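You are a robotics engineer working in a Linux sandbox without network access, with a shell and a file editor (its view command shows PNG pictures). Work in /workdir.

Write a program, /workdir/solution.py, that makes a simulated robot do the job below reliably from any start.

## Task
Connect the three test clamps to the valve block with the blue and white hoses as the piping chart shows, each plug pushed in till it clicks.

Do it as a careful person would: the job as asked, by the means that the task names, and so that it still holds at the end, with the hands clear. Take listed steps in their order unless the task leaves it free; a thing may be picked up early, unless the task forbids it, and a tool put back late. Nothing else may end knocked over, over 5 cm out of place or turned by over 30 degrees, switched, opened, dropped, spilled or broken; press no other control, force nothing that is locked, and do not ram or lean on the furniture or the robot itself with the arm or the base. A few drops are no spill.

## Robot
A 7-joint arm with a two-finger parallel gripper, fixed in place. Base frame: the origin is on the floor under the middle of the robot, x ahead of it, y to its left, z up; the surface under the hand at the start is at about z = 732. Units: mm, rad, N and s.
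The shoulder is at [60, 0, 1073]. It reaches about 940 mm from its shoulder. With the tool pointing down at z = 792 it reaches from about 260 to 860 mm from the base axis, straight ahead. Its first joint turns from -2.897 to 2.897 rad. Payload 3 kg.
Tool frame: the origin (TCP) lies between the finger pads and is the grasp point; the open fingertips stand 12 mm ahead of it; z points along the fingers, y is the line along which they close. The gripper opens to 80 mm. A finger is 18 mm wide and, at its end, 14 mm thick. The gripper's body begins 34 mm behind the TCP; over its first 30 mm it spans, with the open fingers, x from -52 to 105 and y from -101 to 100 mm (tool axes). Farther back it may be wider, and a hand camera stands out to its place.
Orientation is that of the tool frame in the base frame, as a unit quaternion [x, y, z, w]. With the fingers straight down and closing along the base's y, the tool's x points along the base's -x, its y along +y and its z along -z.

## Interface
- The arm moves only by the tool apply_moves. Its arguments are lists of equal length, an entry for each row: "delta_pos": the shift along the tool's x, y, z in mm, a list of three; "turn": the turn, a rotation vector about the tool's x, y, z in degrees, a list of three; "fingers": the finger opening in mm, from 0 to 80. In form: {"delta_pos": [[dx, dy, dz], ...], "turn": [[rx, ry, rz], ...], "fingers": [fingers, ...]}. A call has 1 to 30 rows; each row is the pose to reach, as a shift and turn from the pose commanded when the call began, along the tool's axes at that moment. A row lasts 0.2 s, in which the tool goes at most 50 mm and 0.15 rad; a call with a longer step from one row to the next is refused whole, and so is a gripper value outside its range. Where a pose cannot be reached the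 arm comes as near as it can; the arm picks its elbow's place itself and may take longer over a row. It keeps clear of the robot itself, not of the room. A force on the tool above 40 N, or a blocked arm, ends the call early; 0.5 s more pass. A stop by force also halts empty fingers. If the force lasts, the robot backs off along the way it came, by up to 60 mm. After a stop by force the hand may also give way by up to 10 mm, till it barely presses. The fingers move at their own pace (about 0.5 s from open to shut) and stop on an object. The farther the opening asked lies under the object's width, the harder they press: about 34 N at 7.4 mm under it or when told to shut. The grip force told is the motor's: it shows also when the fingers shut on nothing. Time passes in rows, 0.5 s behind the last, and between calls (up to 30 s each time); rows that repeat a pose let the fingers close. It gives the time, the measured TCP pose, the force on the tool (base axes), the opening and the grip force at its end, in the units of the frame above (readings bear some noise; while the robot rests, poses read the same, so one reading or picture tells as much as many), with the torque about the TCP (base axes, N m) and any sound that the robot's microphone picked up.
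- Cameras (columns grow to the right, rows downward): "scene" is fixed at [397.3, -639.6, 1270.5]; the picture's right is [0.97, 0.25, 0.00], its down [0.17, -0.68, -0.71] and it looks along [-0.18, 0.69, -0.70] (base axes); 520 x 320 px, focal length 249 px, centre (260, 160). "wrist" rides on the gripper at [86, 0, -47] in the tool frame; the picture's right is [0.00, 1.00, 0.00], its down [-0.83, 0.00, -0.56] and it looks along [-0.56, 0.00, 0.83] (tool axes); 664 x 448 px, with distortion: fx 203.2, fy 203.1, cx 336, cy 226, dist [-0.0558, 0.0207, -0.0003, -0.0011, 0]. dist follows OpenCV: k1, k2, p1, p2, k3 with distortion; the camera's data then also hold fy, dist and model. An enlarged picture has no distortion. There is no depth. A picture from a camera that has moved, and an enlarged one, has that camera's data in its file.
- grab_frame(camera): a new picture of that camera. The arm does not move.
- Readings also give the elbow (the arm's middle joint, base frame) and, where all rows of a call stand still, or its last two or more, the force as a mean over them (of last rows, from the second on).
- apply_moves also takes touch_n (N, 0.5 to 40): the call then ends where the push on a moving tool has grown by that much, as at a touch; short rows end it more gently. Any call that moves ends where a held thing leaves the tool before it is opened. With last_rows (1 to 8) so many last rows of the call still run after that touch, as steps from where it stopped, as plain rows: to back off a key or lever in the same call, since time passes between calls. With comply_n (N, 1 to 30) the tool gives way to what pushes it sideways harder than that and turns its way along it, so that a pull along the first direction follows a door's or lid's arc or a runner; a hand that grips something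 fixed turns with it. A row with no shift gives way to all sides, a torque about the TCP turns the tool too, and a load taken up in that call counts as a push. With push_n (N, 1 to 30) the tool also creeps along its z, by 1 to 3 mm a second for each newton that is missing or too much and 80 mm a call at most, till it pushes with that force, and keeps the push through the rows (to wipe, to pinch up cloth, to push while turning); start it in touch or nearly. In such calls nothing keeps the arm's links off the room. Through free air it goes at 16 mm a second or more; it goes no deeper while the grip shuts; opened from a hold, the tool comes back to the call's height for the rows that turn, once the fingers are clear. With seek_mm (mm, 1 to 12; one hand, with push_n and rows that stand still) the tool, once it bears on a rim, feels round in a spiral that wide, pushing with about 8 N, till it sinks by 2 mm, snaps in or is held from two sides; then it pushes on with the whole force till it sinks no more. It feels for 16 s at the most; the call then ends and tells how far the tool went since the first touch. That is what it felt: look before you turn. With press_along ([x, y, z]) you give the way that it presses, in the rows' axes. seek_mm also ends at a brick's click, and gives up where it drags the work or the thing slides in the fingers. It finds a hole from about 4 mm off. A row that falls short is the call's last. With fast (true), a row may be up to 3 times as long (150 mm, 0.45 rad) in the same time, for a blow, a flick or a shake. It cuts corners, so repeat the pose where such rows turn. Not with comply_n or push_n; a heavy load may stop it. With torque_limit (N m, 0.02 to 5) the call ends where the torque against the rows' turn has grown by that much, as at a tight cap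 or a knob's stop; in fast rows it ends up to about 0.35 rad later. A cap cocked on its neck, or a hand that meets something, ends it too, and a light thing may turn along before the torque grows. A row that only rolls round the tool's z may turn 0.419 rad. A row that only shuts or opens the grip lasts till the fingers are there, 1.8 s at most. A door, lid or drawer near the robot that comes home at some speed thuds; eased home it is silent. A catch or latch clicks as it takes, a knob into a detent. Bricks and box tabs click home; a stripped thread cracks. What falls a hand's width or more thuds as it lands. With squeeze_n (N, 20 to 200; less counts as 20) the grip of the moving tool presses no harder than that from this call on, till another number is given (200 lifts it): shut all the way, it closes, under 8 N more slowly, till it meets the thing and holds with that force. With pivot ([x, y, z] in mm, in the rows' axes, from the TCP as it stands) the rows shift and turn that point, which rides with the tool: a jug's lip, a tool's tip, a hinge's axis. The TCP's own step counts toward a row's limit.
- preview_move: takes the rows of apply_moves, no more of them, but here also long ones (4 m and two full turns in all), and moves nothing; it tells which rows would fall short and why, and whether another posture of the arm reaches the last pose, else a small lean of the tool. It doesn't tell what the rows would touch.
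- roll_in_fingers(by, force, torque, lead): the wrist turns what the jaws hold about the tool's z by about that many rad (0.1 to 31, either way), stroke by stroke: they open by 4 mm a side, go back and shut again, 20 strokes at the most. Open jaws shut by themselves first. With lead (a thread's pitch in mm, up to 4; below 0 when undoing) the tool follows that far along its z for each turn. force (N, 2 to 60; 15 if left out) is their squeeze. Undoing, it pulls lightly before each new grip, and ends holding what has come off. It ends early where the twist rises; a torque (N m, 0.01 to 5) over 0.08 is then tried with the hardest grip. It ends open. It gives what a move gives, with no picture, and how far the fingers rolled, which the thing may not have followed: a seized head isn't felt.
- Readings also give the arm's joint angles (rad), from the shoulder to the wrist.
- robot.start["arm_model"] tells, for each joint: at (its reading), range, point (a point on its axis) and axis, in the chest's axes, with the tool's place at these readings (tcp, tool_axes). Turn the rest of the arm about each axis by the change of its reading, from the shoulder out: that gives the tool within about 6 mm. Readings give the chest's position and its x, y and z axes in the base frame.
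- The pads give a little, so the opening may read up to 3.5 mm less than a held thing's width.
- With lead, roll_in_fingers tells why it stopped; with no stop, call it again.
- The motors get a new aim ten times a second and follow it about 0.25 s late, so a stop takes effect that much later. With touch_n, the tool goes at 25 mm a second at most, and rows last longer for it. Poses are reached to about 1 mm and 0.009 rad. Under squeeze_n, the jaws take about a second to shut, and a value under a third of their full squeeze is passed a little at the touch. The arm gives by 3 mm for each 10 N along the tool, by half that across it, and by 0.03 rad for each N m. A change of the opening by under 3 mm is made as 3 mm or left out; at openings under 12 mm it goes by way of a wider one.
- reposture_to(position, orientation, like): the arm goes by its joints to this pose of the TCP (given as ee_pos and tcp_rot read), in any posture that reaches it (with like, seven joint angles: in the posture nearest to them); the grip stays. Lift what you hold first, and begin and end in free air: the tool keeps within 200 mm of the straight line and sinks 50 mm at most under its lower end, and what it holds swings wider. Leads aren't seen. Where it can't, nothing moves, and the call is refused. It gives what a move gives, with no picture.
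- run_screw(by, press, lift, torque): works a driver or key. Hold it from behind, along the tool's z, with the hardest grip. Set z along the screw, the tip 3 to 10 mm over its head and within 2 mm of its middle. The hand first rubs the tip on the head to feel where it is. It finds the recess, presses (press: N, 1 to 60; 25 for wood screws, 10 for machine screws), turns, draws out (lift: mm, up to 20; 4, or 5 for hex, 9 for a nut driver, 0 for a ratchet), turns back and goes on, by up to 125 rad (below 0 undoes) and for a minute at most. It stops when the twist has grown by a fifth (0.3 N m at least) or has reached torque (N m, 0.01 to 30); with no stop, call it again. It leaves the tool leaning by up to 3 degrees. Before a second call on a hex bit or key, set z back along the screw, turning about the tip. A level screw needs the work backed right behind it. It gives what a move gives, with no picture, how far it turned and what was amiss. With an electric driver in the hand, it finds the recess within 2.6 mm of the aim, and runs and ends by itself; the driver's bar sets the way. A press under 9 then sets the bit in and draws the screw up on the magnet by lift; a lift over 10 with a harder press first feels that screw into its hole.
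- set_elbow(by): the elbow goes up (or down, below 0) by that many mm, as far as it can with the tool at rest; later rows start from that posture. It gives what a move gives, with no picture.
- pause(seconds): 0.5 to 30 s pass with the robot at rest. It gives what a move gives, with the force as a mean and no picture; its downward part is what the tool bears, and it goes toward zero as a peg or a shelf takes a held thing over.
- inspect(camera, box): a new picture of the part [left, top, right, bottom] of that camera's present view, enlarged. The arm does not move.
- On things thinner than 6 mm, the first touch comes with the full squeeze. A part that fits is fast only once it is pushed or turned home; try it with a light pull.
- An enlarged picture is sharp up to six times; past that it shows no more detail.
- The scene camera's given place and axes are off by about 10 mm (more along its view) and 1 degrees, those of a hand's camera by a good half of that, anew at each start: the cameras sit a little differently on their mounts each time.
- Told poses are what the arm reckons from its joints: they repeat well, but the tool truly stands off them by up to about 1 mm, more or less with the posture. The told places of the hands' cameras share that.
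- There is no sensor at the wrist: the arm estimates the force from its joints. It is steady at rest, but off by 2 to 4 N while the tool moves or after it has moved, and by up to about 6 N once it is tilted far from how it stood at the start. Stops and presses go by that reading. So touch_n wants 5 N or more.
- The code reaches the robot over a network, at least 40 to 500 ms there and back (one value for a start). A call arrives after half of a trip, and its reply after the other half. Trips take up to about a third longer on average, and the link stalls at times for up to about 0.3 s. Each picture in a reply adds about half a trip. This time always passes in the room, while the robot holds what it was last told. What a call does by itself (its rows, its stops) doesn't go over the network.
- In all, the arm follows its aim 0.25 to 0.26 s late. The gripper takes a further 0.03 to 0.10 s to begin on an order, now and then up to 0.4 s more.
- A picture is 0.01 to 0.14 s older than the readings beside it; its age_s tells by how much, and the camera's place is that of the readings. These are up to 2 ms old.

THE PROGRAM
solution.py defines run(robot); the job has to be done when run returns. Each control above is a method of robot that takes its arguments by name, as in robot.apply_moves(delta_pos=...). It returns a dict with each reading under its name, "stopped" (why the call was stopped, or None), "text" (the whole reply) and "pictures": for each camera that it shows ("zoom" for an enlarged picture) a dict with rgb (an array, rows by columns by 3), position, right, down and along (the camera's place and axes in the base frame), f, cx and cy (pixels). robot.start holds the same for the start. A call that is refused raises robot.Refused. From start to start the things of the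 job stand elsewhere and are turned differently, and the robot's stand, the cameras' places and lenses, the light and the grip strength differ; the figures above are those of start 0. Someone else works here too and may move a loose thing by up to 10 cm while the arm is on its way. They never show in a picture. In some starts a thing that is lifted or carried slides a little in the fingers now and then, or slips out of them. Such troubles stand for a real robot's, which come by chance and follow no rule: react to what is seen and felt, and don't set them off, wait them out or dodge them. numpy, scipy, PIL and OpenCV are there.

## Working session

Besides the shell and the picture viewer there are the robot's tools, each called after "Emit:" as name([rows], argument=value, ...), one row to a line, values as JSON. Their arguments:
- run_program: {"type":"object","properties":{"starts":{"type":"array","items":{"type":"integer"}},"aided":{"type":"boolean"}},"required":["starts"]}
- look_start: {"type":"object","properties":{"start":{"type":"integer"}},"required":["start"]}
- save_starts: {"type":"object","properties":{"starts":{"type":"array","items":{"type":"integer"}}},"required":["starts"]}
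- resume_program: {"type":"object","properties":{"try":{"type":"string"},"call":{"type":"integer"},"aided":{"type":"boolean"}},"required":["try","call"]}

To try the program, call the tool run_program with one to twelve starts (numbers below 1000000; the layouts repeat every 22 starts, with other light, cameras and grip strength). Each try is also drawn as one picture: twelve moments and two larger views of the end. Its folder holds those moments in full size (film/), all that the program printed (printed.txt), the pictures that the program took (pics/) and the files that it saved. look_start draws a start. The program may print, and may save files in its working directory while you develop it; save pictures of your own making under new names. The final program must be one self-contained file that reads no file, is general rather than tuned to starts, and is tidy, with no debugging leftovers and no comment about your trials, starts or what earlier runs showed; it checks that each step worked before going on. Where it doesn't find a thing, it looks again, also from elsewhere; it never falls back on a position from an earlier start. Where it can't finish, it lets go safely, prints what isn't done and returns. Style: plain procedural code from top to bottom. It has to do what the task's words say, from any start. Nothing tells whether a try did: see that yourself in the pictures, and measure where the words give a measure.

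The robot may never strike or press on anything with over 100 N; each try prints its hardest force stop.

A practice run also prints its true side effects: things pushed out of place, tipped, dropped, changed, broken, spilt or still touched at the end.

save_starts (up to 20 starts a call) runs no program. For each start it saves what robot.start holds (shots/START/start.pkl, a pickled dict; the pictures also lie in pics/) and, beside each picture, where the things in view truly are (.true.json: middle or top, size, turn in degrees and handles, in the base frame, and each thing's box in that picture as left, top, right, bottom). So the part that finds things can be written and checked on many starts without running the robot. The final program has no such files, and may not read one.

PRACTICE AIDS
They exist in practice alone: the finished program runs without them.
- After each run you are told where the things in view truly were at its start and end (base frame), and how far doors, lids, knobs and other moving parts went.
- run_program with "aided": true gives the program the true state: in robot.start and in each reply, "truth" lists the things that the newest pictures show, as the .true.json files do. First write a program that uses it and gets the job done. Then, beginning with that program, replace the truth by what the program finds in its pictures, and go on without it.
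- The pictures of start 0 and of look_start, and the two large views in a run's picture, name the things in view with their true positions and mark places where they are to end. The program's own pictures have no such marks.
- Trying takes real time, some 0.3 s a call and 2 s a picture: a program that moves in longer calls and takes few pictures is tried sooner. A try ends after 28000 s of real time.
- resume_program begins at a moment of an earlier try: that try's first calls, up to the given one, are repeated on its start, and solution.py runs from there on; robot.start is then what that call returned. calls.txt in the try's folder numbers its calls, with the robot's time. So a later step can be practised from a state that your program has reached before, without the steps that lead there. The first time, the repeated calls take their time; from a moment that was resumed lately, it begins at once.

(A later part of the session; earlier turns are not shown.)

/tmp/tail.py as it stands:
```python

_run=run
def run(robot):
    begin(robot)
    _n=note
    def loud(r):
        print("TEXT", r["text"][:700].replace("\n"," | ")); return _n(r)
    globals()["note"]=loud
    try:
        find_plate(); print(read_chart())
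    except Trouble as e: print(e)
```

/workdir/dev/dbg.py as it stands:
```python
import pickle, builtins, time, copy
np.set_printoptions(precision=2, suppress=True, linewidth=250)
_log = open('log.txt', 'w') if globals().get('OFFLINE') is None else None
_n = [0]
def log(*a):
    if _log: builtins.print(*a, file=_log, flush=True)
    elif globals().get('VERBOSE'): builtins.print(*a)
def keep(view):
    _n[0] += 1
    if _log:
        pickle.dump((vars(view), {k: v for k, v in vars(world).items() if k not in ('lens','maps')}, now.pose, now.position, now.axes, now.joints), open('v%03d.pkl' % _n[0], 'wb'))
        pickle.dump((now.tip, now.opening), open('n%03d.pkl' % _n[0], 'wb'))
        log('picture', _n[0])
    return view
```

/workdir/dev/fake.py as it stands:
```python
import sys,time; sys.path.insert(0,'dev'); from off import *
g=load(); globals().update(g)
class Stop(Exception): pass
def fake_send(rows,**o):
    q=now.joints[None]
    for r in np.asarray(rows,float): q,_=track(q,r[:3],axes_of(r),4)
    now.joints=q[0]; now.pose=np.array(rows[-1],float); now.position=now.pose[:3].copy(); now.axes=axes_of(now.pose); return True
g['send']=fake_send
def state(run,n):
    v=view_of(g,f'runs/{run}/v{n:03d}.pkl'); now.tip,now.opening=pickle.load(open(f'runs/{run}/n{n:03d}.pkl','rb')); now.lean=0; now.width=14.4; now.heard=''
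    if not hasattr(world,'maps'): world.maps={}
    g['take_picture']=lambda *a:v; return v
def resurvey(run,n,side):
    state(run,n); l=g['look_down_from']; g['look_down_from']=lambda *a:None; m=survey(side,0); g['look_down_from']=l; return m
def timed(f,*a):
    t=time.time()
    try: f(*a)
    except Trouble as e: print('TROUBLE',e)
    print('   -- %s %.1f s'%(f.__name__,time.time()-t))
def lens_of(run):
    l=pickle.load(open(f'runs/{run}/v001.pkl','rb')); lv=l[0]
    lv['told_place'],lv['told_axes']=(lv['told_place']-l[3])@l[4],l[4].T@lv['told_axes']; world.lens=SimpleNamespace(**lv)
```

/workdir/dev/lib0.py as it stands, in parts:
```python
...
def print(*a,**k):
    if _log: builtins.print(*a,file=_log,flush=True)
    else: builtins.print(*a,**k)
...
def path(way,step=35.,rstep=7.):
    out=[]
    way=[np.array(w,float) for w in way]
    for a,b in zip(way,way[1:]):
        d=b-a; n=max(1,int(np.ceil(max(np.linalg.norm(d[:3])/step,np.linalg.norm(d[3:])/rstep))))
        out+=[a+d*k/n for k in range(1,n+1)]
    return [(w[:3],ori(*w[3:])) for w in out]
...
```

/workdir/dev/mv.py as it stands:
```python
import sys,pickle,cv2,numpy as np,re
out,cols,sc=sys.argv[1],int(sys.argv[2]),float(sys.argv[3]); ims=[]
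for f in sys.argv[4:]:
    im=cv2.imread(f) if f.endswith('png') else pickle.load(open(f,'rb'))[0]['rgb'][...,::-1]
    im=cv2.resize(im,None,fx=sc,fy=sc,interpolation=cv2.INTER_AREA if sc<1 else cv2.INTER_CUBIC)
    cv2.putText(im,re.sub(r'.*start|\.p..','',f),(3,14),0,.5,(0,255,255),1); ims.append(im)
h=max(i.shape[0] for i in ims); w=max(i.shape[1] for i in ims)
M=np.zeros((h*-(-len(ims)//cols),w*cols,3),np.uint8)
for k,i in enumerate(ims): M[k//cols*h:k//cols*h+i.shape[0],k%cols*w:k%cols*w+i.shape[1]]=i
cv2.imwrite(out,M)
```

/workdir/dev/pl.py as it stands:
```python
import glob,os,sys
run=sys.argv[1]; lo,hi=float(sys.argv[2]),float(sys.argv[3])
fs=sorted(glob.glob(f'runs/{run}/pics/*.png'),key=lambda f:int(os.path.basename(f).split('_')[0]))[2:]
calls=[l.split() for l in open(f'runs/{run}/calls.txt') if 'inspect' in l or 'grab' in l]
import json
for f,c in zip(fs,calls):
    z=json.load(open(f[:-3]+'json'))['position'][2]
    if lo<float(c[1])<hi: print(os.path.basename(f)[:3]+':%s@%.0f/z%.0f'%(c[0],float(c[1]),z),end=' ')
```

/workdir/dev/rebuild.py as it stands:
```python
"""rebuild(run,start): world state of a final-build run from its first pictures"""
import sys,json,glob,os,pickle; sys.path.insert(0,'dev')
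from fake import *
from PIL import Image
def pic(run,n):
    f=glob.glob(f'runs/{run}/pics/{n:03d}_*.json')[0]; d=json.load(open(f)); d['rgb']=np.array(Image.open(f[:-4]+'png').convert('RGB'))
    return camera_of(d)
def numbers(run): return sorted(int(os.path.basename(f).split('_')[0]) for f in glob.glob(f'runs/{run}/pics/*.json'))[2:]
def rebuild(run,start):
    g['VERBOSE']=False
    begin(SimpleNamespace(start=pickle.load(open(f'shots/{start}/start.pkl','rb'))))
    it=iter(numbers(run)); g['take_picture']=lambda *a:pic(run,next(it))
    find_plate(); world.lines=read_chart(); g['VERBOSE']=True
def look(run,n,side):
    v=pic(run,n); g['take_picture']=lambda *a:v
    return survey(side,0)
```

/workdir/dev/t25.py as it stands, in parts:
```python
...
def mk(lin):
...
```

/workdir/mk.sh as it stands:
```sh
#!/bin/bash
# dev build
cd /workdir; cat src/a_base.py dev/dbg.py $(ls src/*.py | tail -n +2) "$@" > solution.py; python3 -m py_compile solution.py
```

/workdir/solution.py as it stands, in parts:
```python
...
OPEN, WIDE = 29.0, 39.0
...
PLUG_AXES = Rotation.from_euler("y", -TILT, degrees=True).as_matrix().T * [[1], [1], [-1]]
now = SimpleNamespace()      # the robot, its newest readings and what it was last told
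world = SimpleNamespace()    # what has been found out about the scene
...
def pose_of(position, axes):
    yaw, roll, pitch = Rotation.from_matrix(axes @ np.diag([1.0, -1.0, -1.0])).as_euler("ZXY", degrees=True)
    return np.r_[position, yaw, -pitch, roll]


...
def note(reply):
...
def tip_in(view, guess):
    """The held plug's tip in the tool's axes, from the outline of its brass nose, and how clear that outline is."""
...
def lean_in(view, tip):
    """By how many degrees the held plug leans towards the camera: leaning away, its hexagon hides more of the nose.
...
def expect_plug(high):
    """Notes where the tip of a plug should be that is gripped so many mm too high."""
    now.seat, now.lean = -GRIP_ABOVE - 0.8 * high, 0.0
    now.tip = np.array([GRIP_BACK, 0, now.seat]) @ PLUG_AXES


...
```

View /workdir/v/a.png

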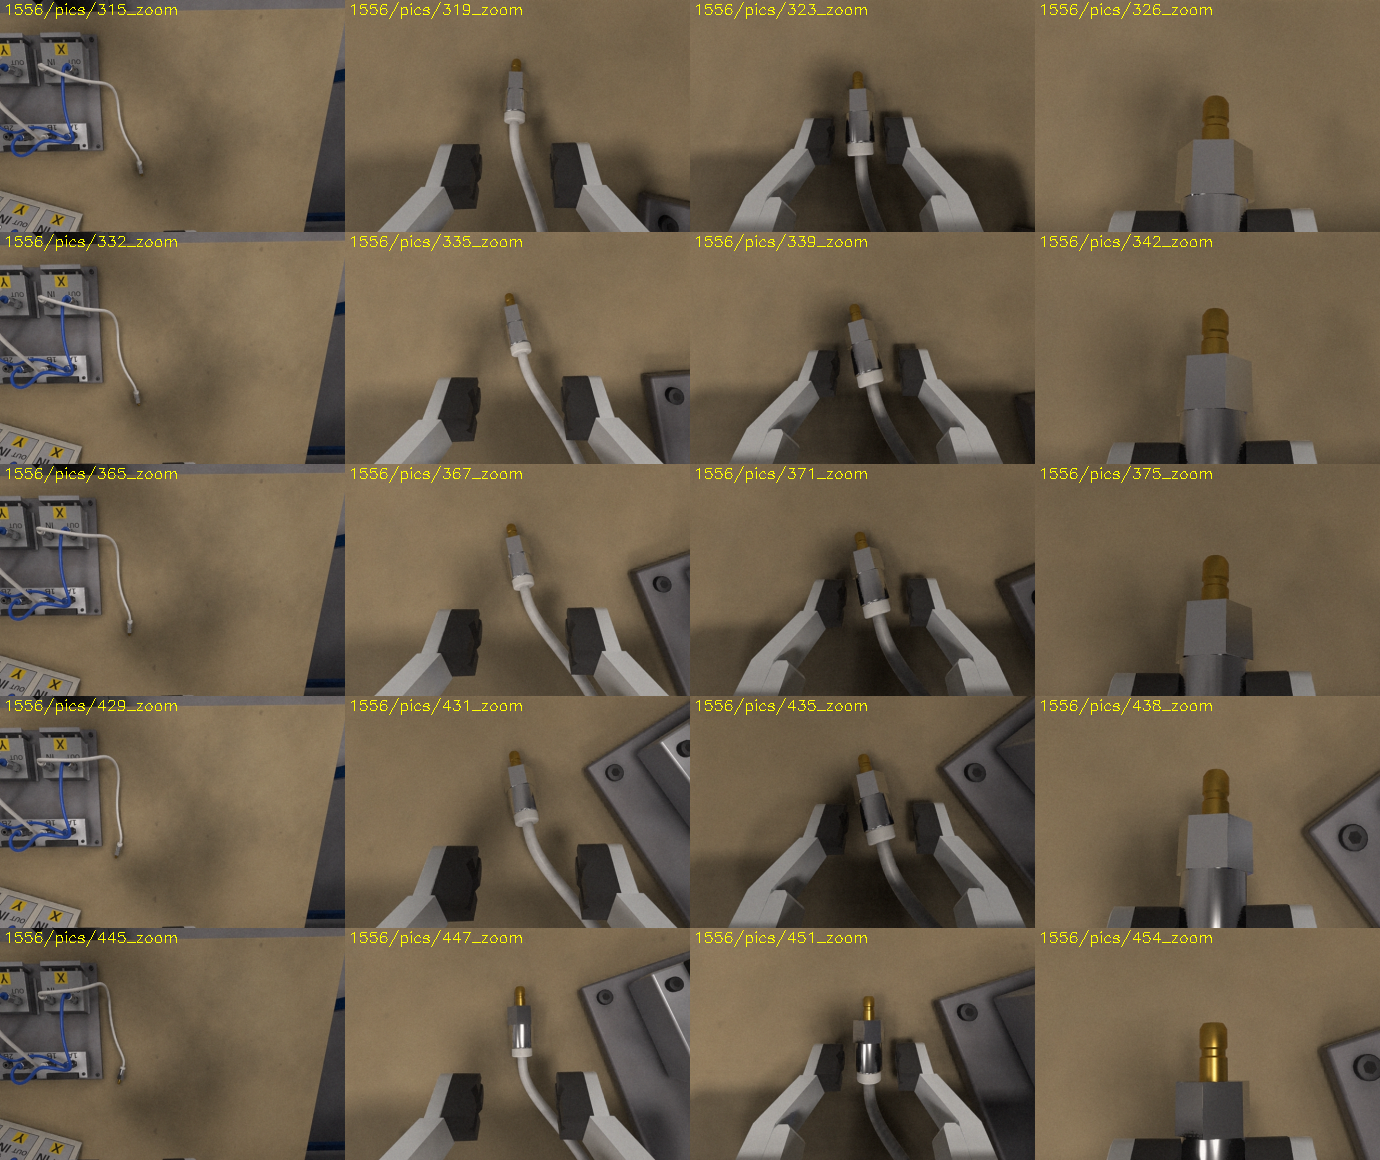

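View /workdir/v/b.png

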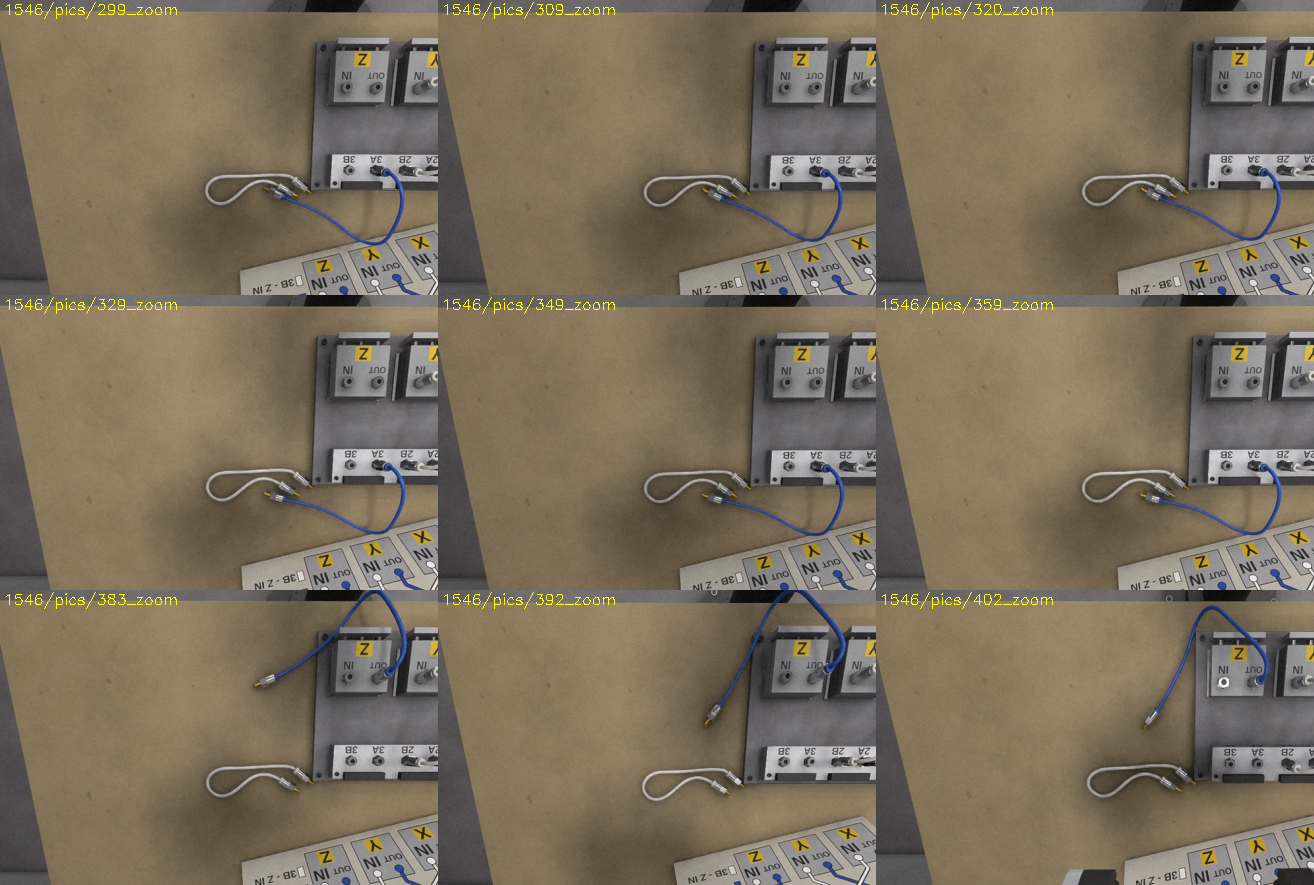

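```bash
cd /workdir; cat > dev/t60.py <<'E'
import sys; sys.path.insert(0,'dev')
from rebuild import *
run,start=sys.argv[1],int(sys.argv[2])
rebuild(run,start); g['VERBOSE']=False; look(run,numbers(run)[6],1)
def at(v):
    now.axes=v.told_axes@world.lens.told_axes.T; now.position=v.told_place-now.axes@world.lens.told_place; now.pose=pose_of(now.position,now.axes)
ns=numbers(run)
for a,b in zip(ns,ns[1:]):
    va,vb=pic(run,a),pic(run,b); at(va); pa=now.pose.copy(); at(vb)
    if abs(now.pose[4]-47)<3 and abs(pa[4]-47)<3 and 45<now.pose[2]-pa[2]<65:
        expect_plug(0.); tip,c=tip_in(vb,now.tip); l=lean_in(vb,tip); o=PLUG_AXES@tip
        print(b,'z %.1f out %.1f aside %.1f nearer %.1f clear %.2f lean'%(pa[2]-world.plate[2],*o,c),None if l is None else round(l+6,1))
E
for s in 1556 1557; do echo $s; python3 dev/t60.py 059_start$s $s 2>&1 | tail -26; done
cat > dev/resume3.py <<'E'
"""resume3.py run start 'code': solution.py that takes up a final-build run (world rebuilt from its first pictures)"""
import sys,base64,subprocess; sys.path.insert(0,'dev')
from rebuild import *
run,start,code=sys.argv[1],int(sys.argv[2]),sys.argv[3]
rebuild(run,start); g['VERBOSE']=False; look(run,numbers(run)[6],1)
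w={k:v for k,v in vars(world).items() if k not in ('maps','lens')}; lv=dict(vars(world.lens)); shape=lv.pop('rgb').shape
blob=base64.b64encode(pickle.dumps((w,lv,shape))).decode()
open('/tmp/tail.py','w').write(f'''
_run=run
def run(robot):
    import base64
    w,lv,shape=pickle.loads(base64.b64decode("{blob}"))
    vars(world).update(w); world.lens=SimpleNamespace(rgb=np.zeros(shape),**lv); world.maps={{}}
    now.robot,now.opening,now.heard,now.tip=robot,OPEN,"",None
    now.lean=0.; now.popped=False; note(robot.pause(seconds=0.5)); now.pose=pose_of(now.position,now.axes)
'''+''.join('    '+l+'\n' for l in code.split('\n')))
subprocess.run(['./mk.sh','/tmp/tail.py'])
E
sed -n 257,285p runs/059_start1546/calls.txt | tr '\n' ';'
```

```text
1556
Traceback (most recent call last):
  File "/workdir/dev/t60.py", line 4, in <module>
    rebuild(run,start); g['VERBOSE']=False; look(run,numbers(run)[6],1)
                                            ~~~~^^^^^^^^^^^^^^^^^^^^^^^
  File "/workdir/dev/rebuild.py", line 16, in look
    return survey(side,0)
  File "/workdir/src/g_job.py", line 60, in survey
    look_down_from(x, side * y, 480)
    ~~~~~~~~~~~~~~^^^^^^^^^^^^^^^^^^
  File "/workdir/src/f_plan.py", line 78, in look_down_from
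    note(now.robot.reposture_to(position=pose[:3].tolist(),
         ^^^^^^^^^^^^^^^^^^^^^^
AttributeError: 'types.SimpleNamespace' object has no attribute 'reposture_to'
1557
29 z 16.7 out 38.6 aside 0.3 nearer -4.0 clear 0.79 lean -1.9
64 z 16.6 out 38.0 aside 0.0 nearer -3.3 clear 0.81 lean -6.9
96 z 15.9 out 39.0 aside 0.8 nearer -2.8 clear 0.76 lean None
124 z 15.9 out 38.7 aside 0.2 nearer -3.8 clear 0.68 lean None
166 z 17.0 out 38.8 aside 0.8 nearer -3.3 clear 0.81 lean -2.6
258 z 16.4 out 39.0 aside 0.4 nearer -4.5 clear 0.56 lean None
298 z 15.5 out 37.0 aside -0.1 nearer -4.5 clear 0.62 lean None
327 z 16.6 out 37.6 aside 0.0 nearer -5.6 clear 0.79 lean 6.7
354 z 16.1 out 38.5 aside 0.3 nearer -4.3 clear 0.64 lean None
429 z 15.6 out 39.1 aside 0.1 nearer -1.8 clear 0.72 lean 0.3
533 z 16.8 out 36.0 aside 0.0 nearer 5.7 clear 0.72 lean 21.8
548 z 16.7 out 37.8 aside 0.1 nearer 5.7 clear 0.74 lean 20.3
565 z 16.4 out 35.2 aside -0.2 nearer 5.7 clear 0.71 lean 23.2
592 z 17.0 out 38.8 aside 0.3 nearer -2.8 clear 0.81 lean -3.3
618 z 15.4 out 38.6 aside 0.8 nearer -3.8 clear 0.59 lean None
652 z 16.8 out 39.1 aside 1.0 nearer -4.0 clear 0.72 lean None
686 z 17.1 out 38.0 aside 0.0 nearer -4.5 clear 0.81 lean -1.9
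711 z 16.4 out 37.4 aside 0.2 nearer -0.3 clear 0.78 lean 1.0
257 701.4 s inspect;258 707.6 s apply_moves;259 709.3 s apply_moves;260 710.3 s apply_moves;261 711.9 s apply_moves;262 713.2 s pause;263 714.8 s apply_moves;264 725.2 s apply_moves;265 729.4 s apply_moves;266 729.7 s inspect;267 735.9 s apply_moves;268 737.5 s apply_moves;269 738.5 s apply_moves;270 740.4 s apply_moves;271 741.7 s pause;272 743.3 s apply_moves;273 753.7 s apply_moves;274 758.0 s apply_moves;275 760.1 s reposture_to;276 760.4 s inspect;277 766.3 s apply_moves;278 768.2 s apply_moves;279 769.1 s apply_moves;280 770.8 s apply_moves;281 772.1 s pause;282 773.8 s apply_moves;283 784.3 s apply_moves;284 788.6 s apply_moves;285 788.9 s inspect;
```

```bash
cd /workdir; sed -i "s/    v=pic(run,n); g\['take_picture'\]=lambda \*a:v/    v=pic(run,n); g['take_picture']=lambda *a:v; g['look_down_from']=lambda *a:None/" dev/rebuild.py; for s in 1556 ; do echo $s; python3 dev/t60.py 059_start$s $s 2>&1 | tail -26; done; python3 dev/pl.py 059_start1557 1150 1400;  python3 dev/resume3.py 059_start1546 1546 'world.plugged=set(PORTS)-{"3B","Z IN","Z OUT"}; world.laid={"3A":np.array([540.,-210,728])}; world.trail=np.array([540.,-300,728])
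for _ in range(3): fit_next_plug(*lines_left()[0])'
```

```text
1556
29 z 15.8 out 38.7 aside 0.3 nearer -4.3 clear 0.85 lean -0.4
76 z 16.2 out 39.2 aside -0.4 nearer -3.1 clear 0.80 lean -0.4
104 z 16.8 out 37.9 aside 0.3 nearer -4.5 clear 0.85 lean -0.4
141 z 16.1 out 37.7 aside -0.2 nearer -2.0 clear 0.75 lean -2.6
178 z 16.0 out 38.7 aside -0.2 nearer -2.8 clear 0.85 lean -1.2
204 z 16.4 out 39.9 aside 0.1 nearer -2.8 clear 0.85 lean 3.1
238 z 15.9 out 38.3 aside -0.3 nearer -3.3 clear 0.84 lean -1.9
264 z 16.5 out 39.0 aside 0.1 nearer -3.3 clear 0.78 lean -1.2
326 z 16.5 out 39.6 aside 0.2 nearer -10.3 clear 0.81 lean -19.8
342 z 16.6 out 43.6 aside 0.5 nearer -6.3 clear 0.83 lean -19.1
359 z 16.2 out 41.3 aside 0.4 nearer -10.3 clear 0.82 lean -19.1
375 z 15.7 out 40.3 aside 0.5 nearer -8.3 clear 0.81 lean -19.8
390 z 15.9 out 42.9 aside 0.6 nearer -8.5 clear 0.85 lean -18.4
406 z 16.3 out 40.8 aside 0.5 nearer -8.8 clear 0.83 lean -19.8
422 z 16.3 out 41.5 aside 0.5 nearer -8.3 clear 0.83 lean -19.1
438 z 16.5 out 44.8 aside 0.6 nearer -8.3 clear 0.82 lean -18.4
454 z 16.7 out 38.9 aside 0.1 nearer -4.5 clear 0.83 lean 1.0
478 z 17.0 out 38.8 aside 0.1 nearer -6.3 clear 0.69 lean None
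504 z 17.3 out 38.7 aside 0.1 nearer -4.6 clear 0.82 lean -2.6
528 z 16.9 out 39.5 aside -0.3 nearer -4.3 clear 0.81 lean -1.9
555 z 16.1 out 38.3 aside 0.0 nearer -3.0 clear 0.80 lean 0.3
511:460@1163/z846 523:471@1193/z1201 525:473@1198/z887 529:477@1203/z832 533:481@1207/z886 539:487@1230/z1201 541:489@1235/z886 545:493@1240/z832 548:496@1243/z886 555:502@1265/z1201 557:504@1272/z886 561:508@1276/z832 565:512@1281/z887 571:518@1303/z1201 583:529@1347/z1201 585:531@1353/z887 589:535@1358/z832 592:538@1361/z887 595:541@1390/z931 
```

Emit:
resume_program(try="059_start1546", call=257)

```text
start 1546: the program ran to its end; ended at 1023 s after 102 calls; force stops 0; side effects: none; picture: runs/062_start1546/film.png
truly, at the start (base frame, mm): blue test hose middle [334.0, 274.0, 724.0]; blue hose plug middle [440.0, 313.0, 728.0], turned -170.0 degrees; blue hose plug middle [447.0, 272.0, 728.0], turned -170.0 degrees; blue test hose middle [514.0, 439.0, 724.0]; blue hose plug middle [621.0, 477.0, 728.0], turned -171.0 degrees; blue hose plug middle [628.0, 436.0, 728.0], turned -171.0 degrees; blue test hose middle [472.0, -237.0, 726.0]; blue hose plug middle [584.0, -246.0, 728.0], turned 163.0 degrees; blue hose plug middle [574.0, -287.0, 728.0], turned 166.0 degrees; white test hose middle [545.0, 361.0, 724.0]; white hose plug middle [659.0, 355.0, 728.0], turned 166.0 degrees; white hose plug middle [649.0, 314.0, 728.0], turned 166.0 degrees; white test hose middle [450.0, -174.0, 729.0]; white hose plug middle [562.0, -153.0, 728.0], turned 162.0 degrees; white hose plug middle [542.0, -190.0, 728.0], turned 147.0 degrees; white test hose middle [445.0, -412.0, 724.0]
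truly, at the end (base frame, mm): blue test hose middle [458.0, 149.0, 882.0]; blue hose plug middle [388.0, 192.0, 794.0], turned 60.0 degrees; blue hose plug middle [522.0, 74.0, 783.0], turned -178.0 degrees; blue test hose middle [417.0, 173.0, 808.0]; blue hose plug middle [388.0, 74.0, 794.0], turned -9.0 degrees; blue hose plug middle [522.0, 174.0, 783.0], turned -60.0 degrees; blue test hose middle [454.0, 28.0, 856.0]; blue hose plug middle [522.0, -26.0, 783.0], turned -5.0 degrees; blue hose plug middle [388.0, -44.0, 794.0], turned -46.0 degrees; white test hose middle [434.0, 123.0, 858.0]; white hose plug middle [388.0, 26.0, 794.0], turned -55.0 degrees; white hose plug middle [522.0, 126.0, 783.0], turned -114.0 degrees; white test hose middle [584.0, -255.0, 727.0]; white hose plug middle [543.0, -149.0, 732.0], turned -148.0 degrees; white hose plug middle [564.0, -168.0, 728.0], turned -122.0 degrees; white test hose middle [445.0, 116.0, 871.0]
3B to Z IN: the plug was taken badly; trying again
```

```bash
cd /workdir; cut -c1-210 runs/062_start1546/log.txt | head -60; P=runs/059_start1557/pics; python3 dev/mv.py v/a.png 4 0.52 $P/{523,525,529,533,539,541,545,548,555,557,561,565}_zoom.png
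```

```text
===== Z OUT 3A blue 3A
way 0 of 12 cost 0.0 step 0.00 margin 1.36 ends [-0.61  0.17  0.26  1.68 -0.17  1.67 -0.33]
send 11 t 705.9 to [ 548.56 -219.71 1125.52 -179.88   22.      0.  ] err [ 0.44  0.21 -0.12] F [1.37 0.85 1.08] w 29.4 q [-0.61  0.16  0.26  1.68 -0.17  1.66 -0.33]  
picture 1
  plug white [ 115.96 -182.64    8.  ] yaw 52 score 2.9 len 370 True inf
  plug blue [ 105.07 -277.87    8.  ] yaw -114 score 2.7 len 395 False inf
  plug white [ 123.04 -208.02    8.  ] yaw 62 score 2.6 len 370 True inf
doubts [0.28]
  rate [ 105.07 -277.87    8.  ] 0 room -4.7 clutter 1.30 0
  rate [ 105.07 -277.87    8.  ] -14 room -5.1 clutter 1.25 0
  rate [ 105.07 -277.87    8.  ] 14 room 5.6 clutter 1.26 0
  rate [ 105.07 -277.87    8.  ] -28 room -9.7 clutter 1.25 0
  rate [ 105.07 -277.87    8.  ] 28 room -1.0 clutter 1.27 0
spot [  40.  -350.    16.3] 0.032603815
way 0 of 24 cost 2.1 step 0.17 margin 0.79 ends [-0.96  0.58  0.31  2.24 -0.45  0.39 -1.76]
aside [ 118.15 -248.67   16.  ] -114.12244023101007 -0.0 7.404603976011276 to [  40. -350.   20.] False
send 18 t 712.1 to [ 574.42 -198.23  761.79 -114.      0.      0.  ] err [ 1.08  0.33 -0.09] F [1.9 0.1 0.7] w 39.3 q [-0.69  0.61  0.28  2.16 -0.39  0.43 -1.24]  
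send 4 t 713.9 to [ 574.42 -198.23  736.79 -114.      0.      0.  ] err [ 1.48 -1.17 10.81] F [0.5 0.9 2.9] w 39.3 q [-0.68  0.64  0.27  2.14 -0.41  0.41 -1.23] stopped in row 4: the force on the tool changed b
send 1 t 714.8 to [ 575.9  -199.4   749.1  -114.08   -0.06   -0.1 ] err [-1.   1.  -0.2] F [ 1.1 -0.2  0.6] w 39.3 q [-0.68  0.64  0.27  2.15 -0.41  0.41 -1.23]  
send 3 t 716.6 to [ 575.9  -199.4   749.1  -114.08   -0.06   -0.1 ] err [-0.9  0.9 -0.1] F [ 1.14 -0.13  0.63] w 12.3 q [-0.68  0.64  0.27  2.15 -0.41  0.41 -1.23]  
send 9 t 724.2 to [ 496.49 -299.73  760.79  -95.51    0.      0.  ] err [-1.19  0.93 -0.29] F [0.4 0.7 2.5] w 12.3 q [-0.98  0.58  0.32  2.24 -0.47  0.38 -1.74]  
send 3 t 725.9 to [ 496.49 -299.73  740.79  -95.51    0.      0.  ] err [ 0.01 -0.57  7.91] F [1.  0.8 1.1] w 0.0 q [-0.96  0.61  0.3   2.22 -0.48  0.36 -1.73] stopped in row 3: the held thing left the tool; th
send 3 t 727.7 to [ 496.5  -300.3   748.7   -95.75   -0.09    0.24] err [0.2 0.1 0.3] F [1.15 0.9  1.15] w 55.2 q [-0.95  0.61  0.29  2.23 -0.49  0.36 -1.72]  
send 25 t 738.2 to [ 496.5  -300.3   985.79  -95.75   -0.09    0.24] err [-0.6   1.2   0.41] F [ 0.3  0.6 -1. ] w 55.2 q [-1.13  0.05  0.53  2.25 -0.04  0.84 -2.04]  
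way 1 of 24 cost 1.8 step 0.22 margin 0.79 ends [-0.83  0.42  0.53  1.37 -0.32  1.75 -0.3 ]
send 18 t 742.8 to [ 598.62 -273.28 1127.43 -179.88   20.27    0.  ] err [-0.92  1.88  1.17] F [-0.04 -0.16  0.26] w 55.2 q [-0.85  0.41  0.56  1.38 -0.33  1.74 -0.29]  
resync 2.3 0.6
elbow 744.7 [-0.4   0.37 -0.03  1.38 -0.13  1.71 -0.42] [-0.32  0.08  0.17] None
picture 2
  plug blue [  54.63 -315.09    8.  ] yaw -116 score 2.6 len 395 False inf
  plug white [ 124.27 -206.95    8.  ] yaw 61 score 2.6 len 370 True 366.6666666666667
  plug white [ 115.42 -184.1     8.  ] yaw 51 score 2.5 len 370 True 91.66666666666667
  plug white [-200.3  -161.42    8.  ] yaw -80 score 1.8 len 140 False inf
doubts [0.76]
  rate [  54.63 -315.09    8.  ] 0 room 17.4 clutter 1.29 0
  rate [  54.63 -315.09    8.  ] -14 room 12.0 clutter 1.30 0
  rate [  54.63 -315.09    8.  ] 14 room 15.1 clutter 1.27 0
  rate [  54.63 -315.09    8.  ] -28 room 5.7 clutter 1.26 0
  rate [  54.63 -315.09    8.  ] 28 room 15.4 clutter 1.16 0
spot [  20.  -350.    16.3] 0.052184537
way 7 of 24 cost 2.2 step 0.20 margin 0.71 ends [-0.78  0.52  0.13  2.31 -0.2   0.32 -1.88]
aside [  68.72 -286.36   16.  ] -116.12244023101026 -0.0 1.7205031991004944 to [  20. -350.   20.] False
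send 21 t 752.3 to [ 525.07 -236.03  761.79 -116.      0.      0.  ] err [-0.77 -0.07  0.01] F [ 0.5 -0.2  1.1] w 39.3 q [-0.56  0.53  0.08  2.28 -0.13  0.34 -1.5 ]  
send 4 t 754.5 to [ 525.07 -236.03  736.79 -116.      0.      0.  ] err [-0.47 -0.27  1.91] F [0.7 1.3 2.9] w 39.0 q [-0.56  0.59  0.07  2.26 -0.14  0.3  -1.49] stopped in row 4: the force on the tool changed b
send 1 t 755.4 to [ 524.6  -236.3   740.2  -115.83    0.13   -0.22] err [ 0.2  0.  -0.7] F [0.8 1.2 1. ] w 39.3 q [-0.56  0.59  0.07  2.26 -0.14  0.3  -1.49]  
send 3 t 757.0 to [ 524.6  -236.3   740.2  -115.83    0.13   -0.22] err [ 0.2  0.  -0.8] F [0.69 1.02 0.97] w 16.2 q [-0.56  0.59  0.07  2.26 -0.14  0.3  -1.49]  
send 8 t 763.1 to [ 476.49 -299.77  760.79  -99.61    0.      0.  ] err [-0.39  0.67 -0.59] F [1.4 1.2 0.8] w 16.2 q [-0.78  0.52  0.12  2.31 -0.2   0.32 -1.88]  
send 3 t 764.6 to [ 476.49 -299.77  740.79  -99.61    0.      0.  ] err [-0.49 -0.13 -0.39] F [0.2 0.5 1.8] w 16.2 q [-0.76  0.58  0.11  2.29 -0.22  0.28 -1.87]  
send 3 t 766.2 to [ 476.49 -299.77  740.79  -99.61    0.      0.  ] err [-0.49 -0.03 -0.39] F [0.01 0.43 1.82] w 55.2 q [-0.76  0.58  0.11  2.29 -0.22  0.28 -1.87]  
send 26 t 777.0 to [ 476.49 -299.77  985.79  -99.61    0.      0.  ] err [-0.79  0.57 -0.39] F [ 0.8  0.2 -0.9] w 55.2 q [-0.84  0.    0.22  2.3  -0.    0.83 -2.02]  
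way 3 of 24 cost 1.7 step 0.19 margin 0.72 ends [-0.83 -0.1   0.52  1.98 -0.07  1.61 -0.31]
send 19 t 781.6 to [ 488.41 -149.84 1125.52 -179.88   22.      0.  ] err [-0.51  0.04 -1.22] F [-0.62 -1.02  0.03] w 55.2 q [-0.79 -0.1   0.48  1.99 -0.07  1.6  -0.31]  
elbow 783.5 [-0.32 -0.09  0.04  1.99 -0.11  1.61 -0.27] [-0.31  0.24 -0.22] None
picture 3
  plug blue [  37.03 -320.19    8.  ] yaw -123 score 2.9 len 390 False inf
  plug white [ 128.81 -208.42    8.  ] yaw 52 score 2.7 len 370 True 366.6666666666667
  plug white [ 116.31 -182.43    8.  ] yaw 51 score 2.6 len 370 True 86.66666666666667
doubts [0.72]
  rate [  37.03 -320.19    8.  ] 0 room 20.2 clutter 1.12 0
  rate [  37.03 -320.19    8.  ] -14 room 15.5 clutter 1.08 0
```

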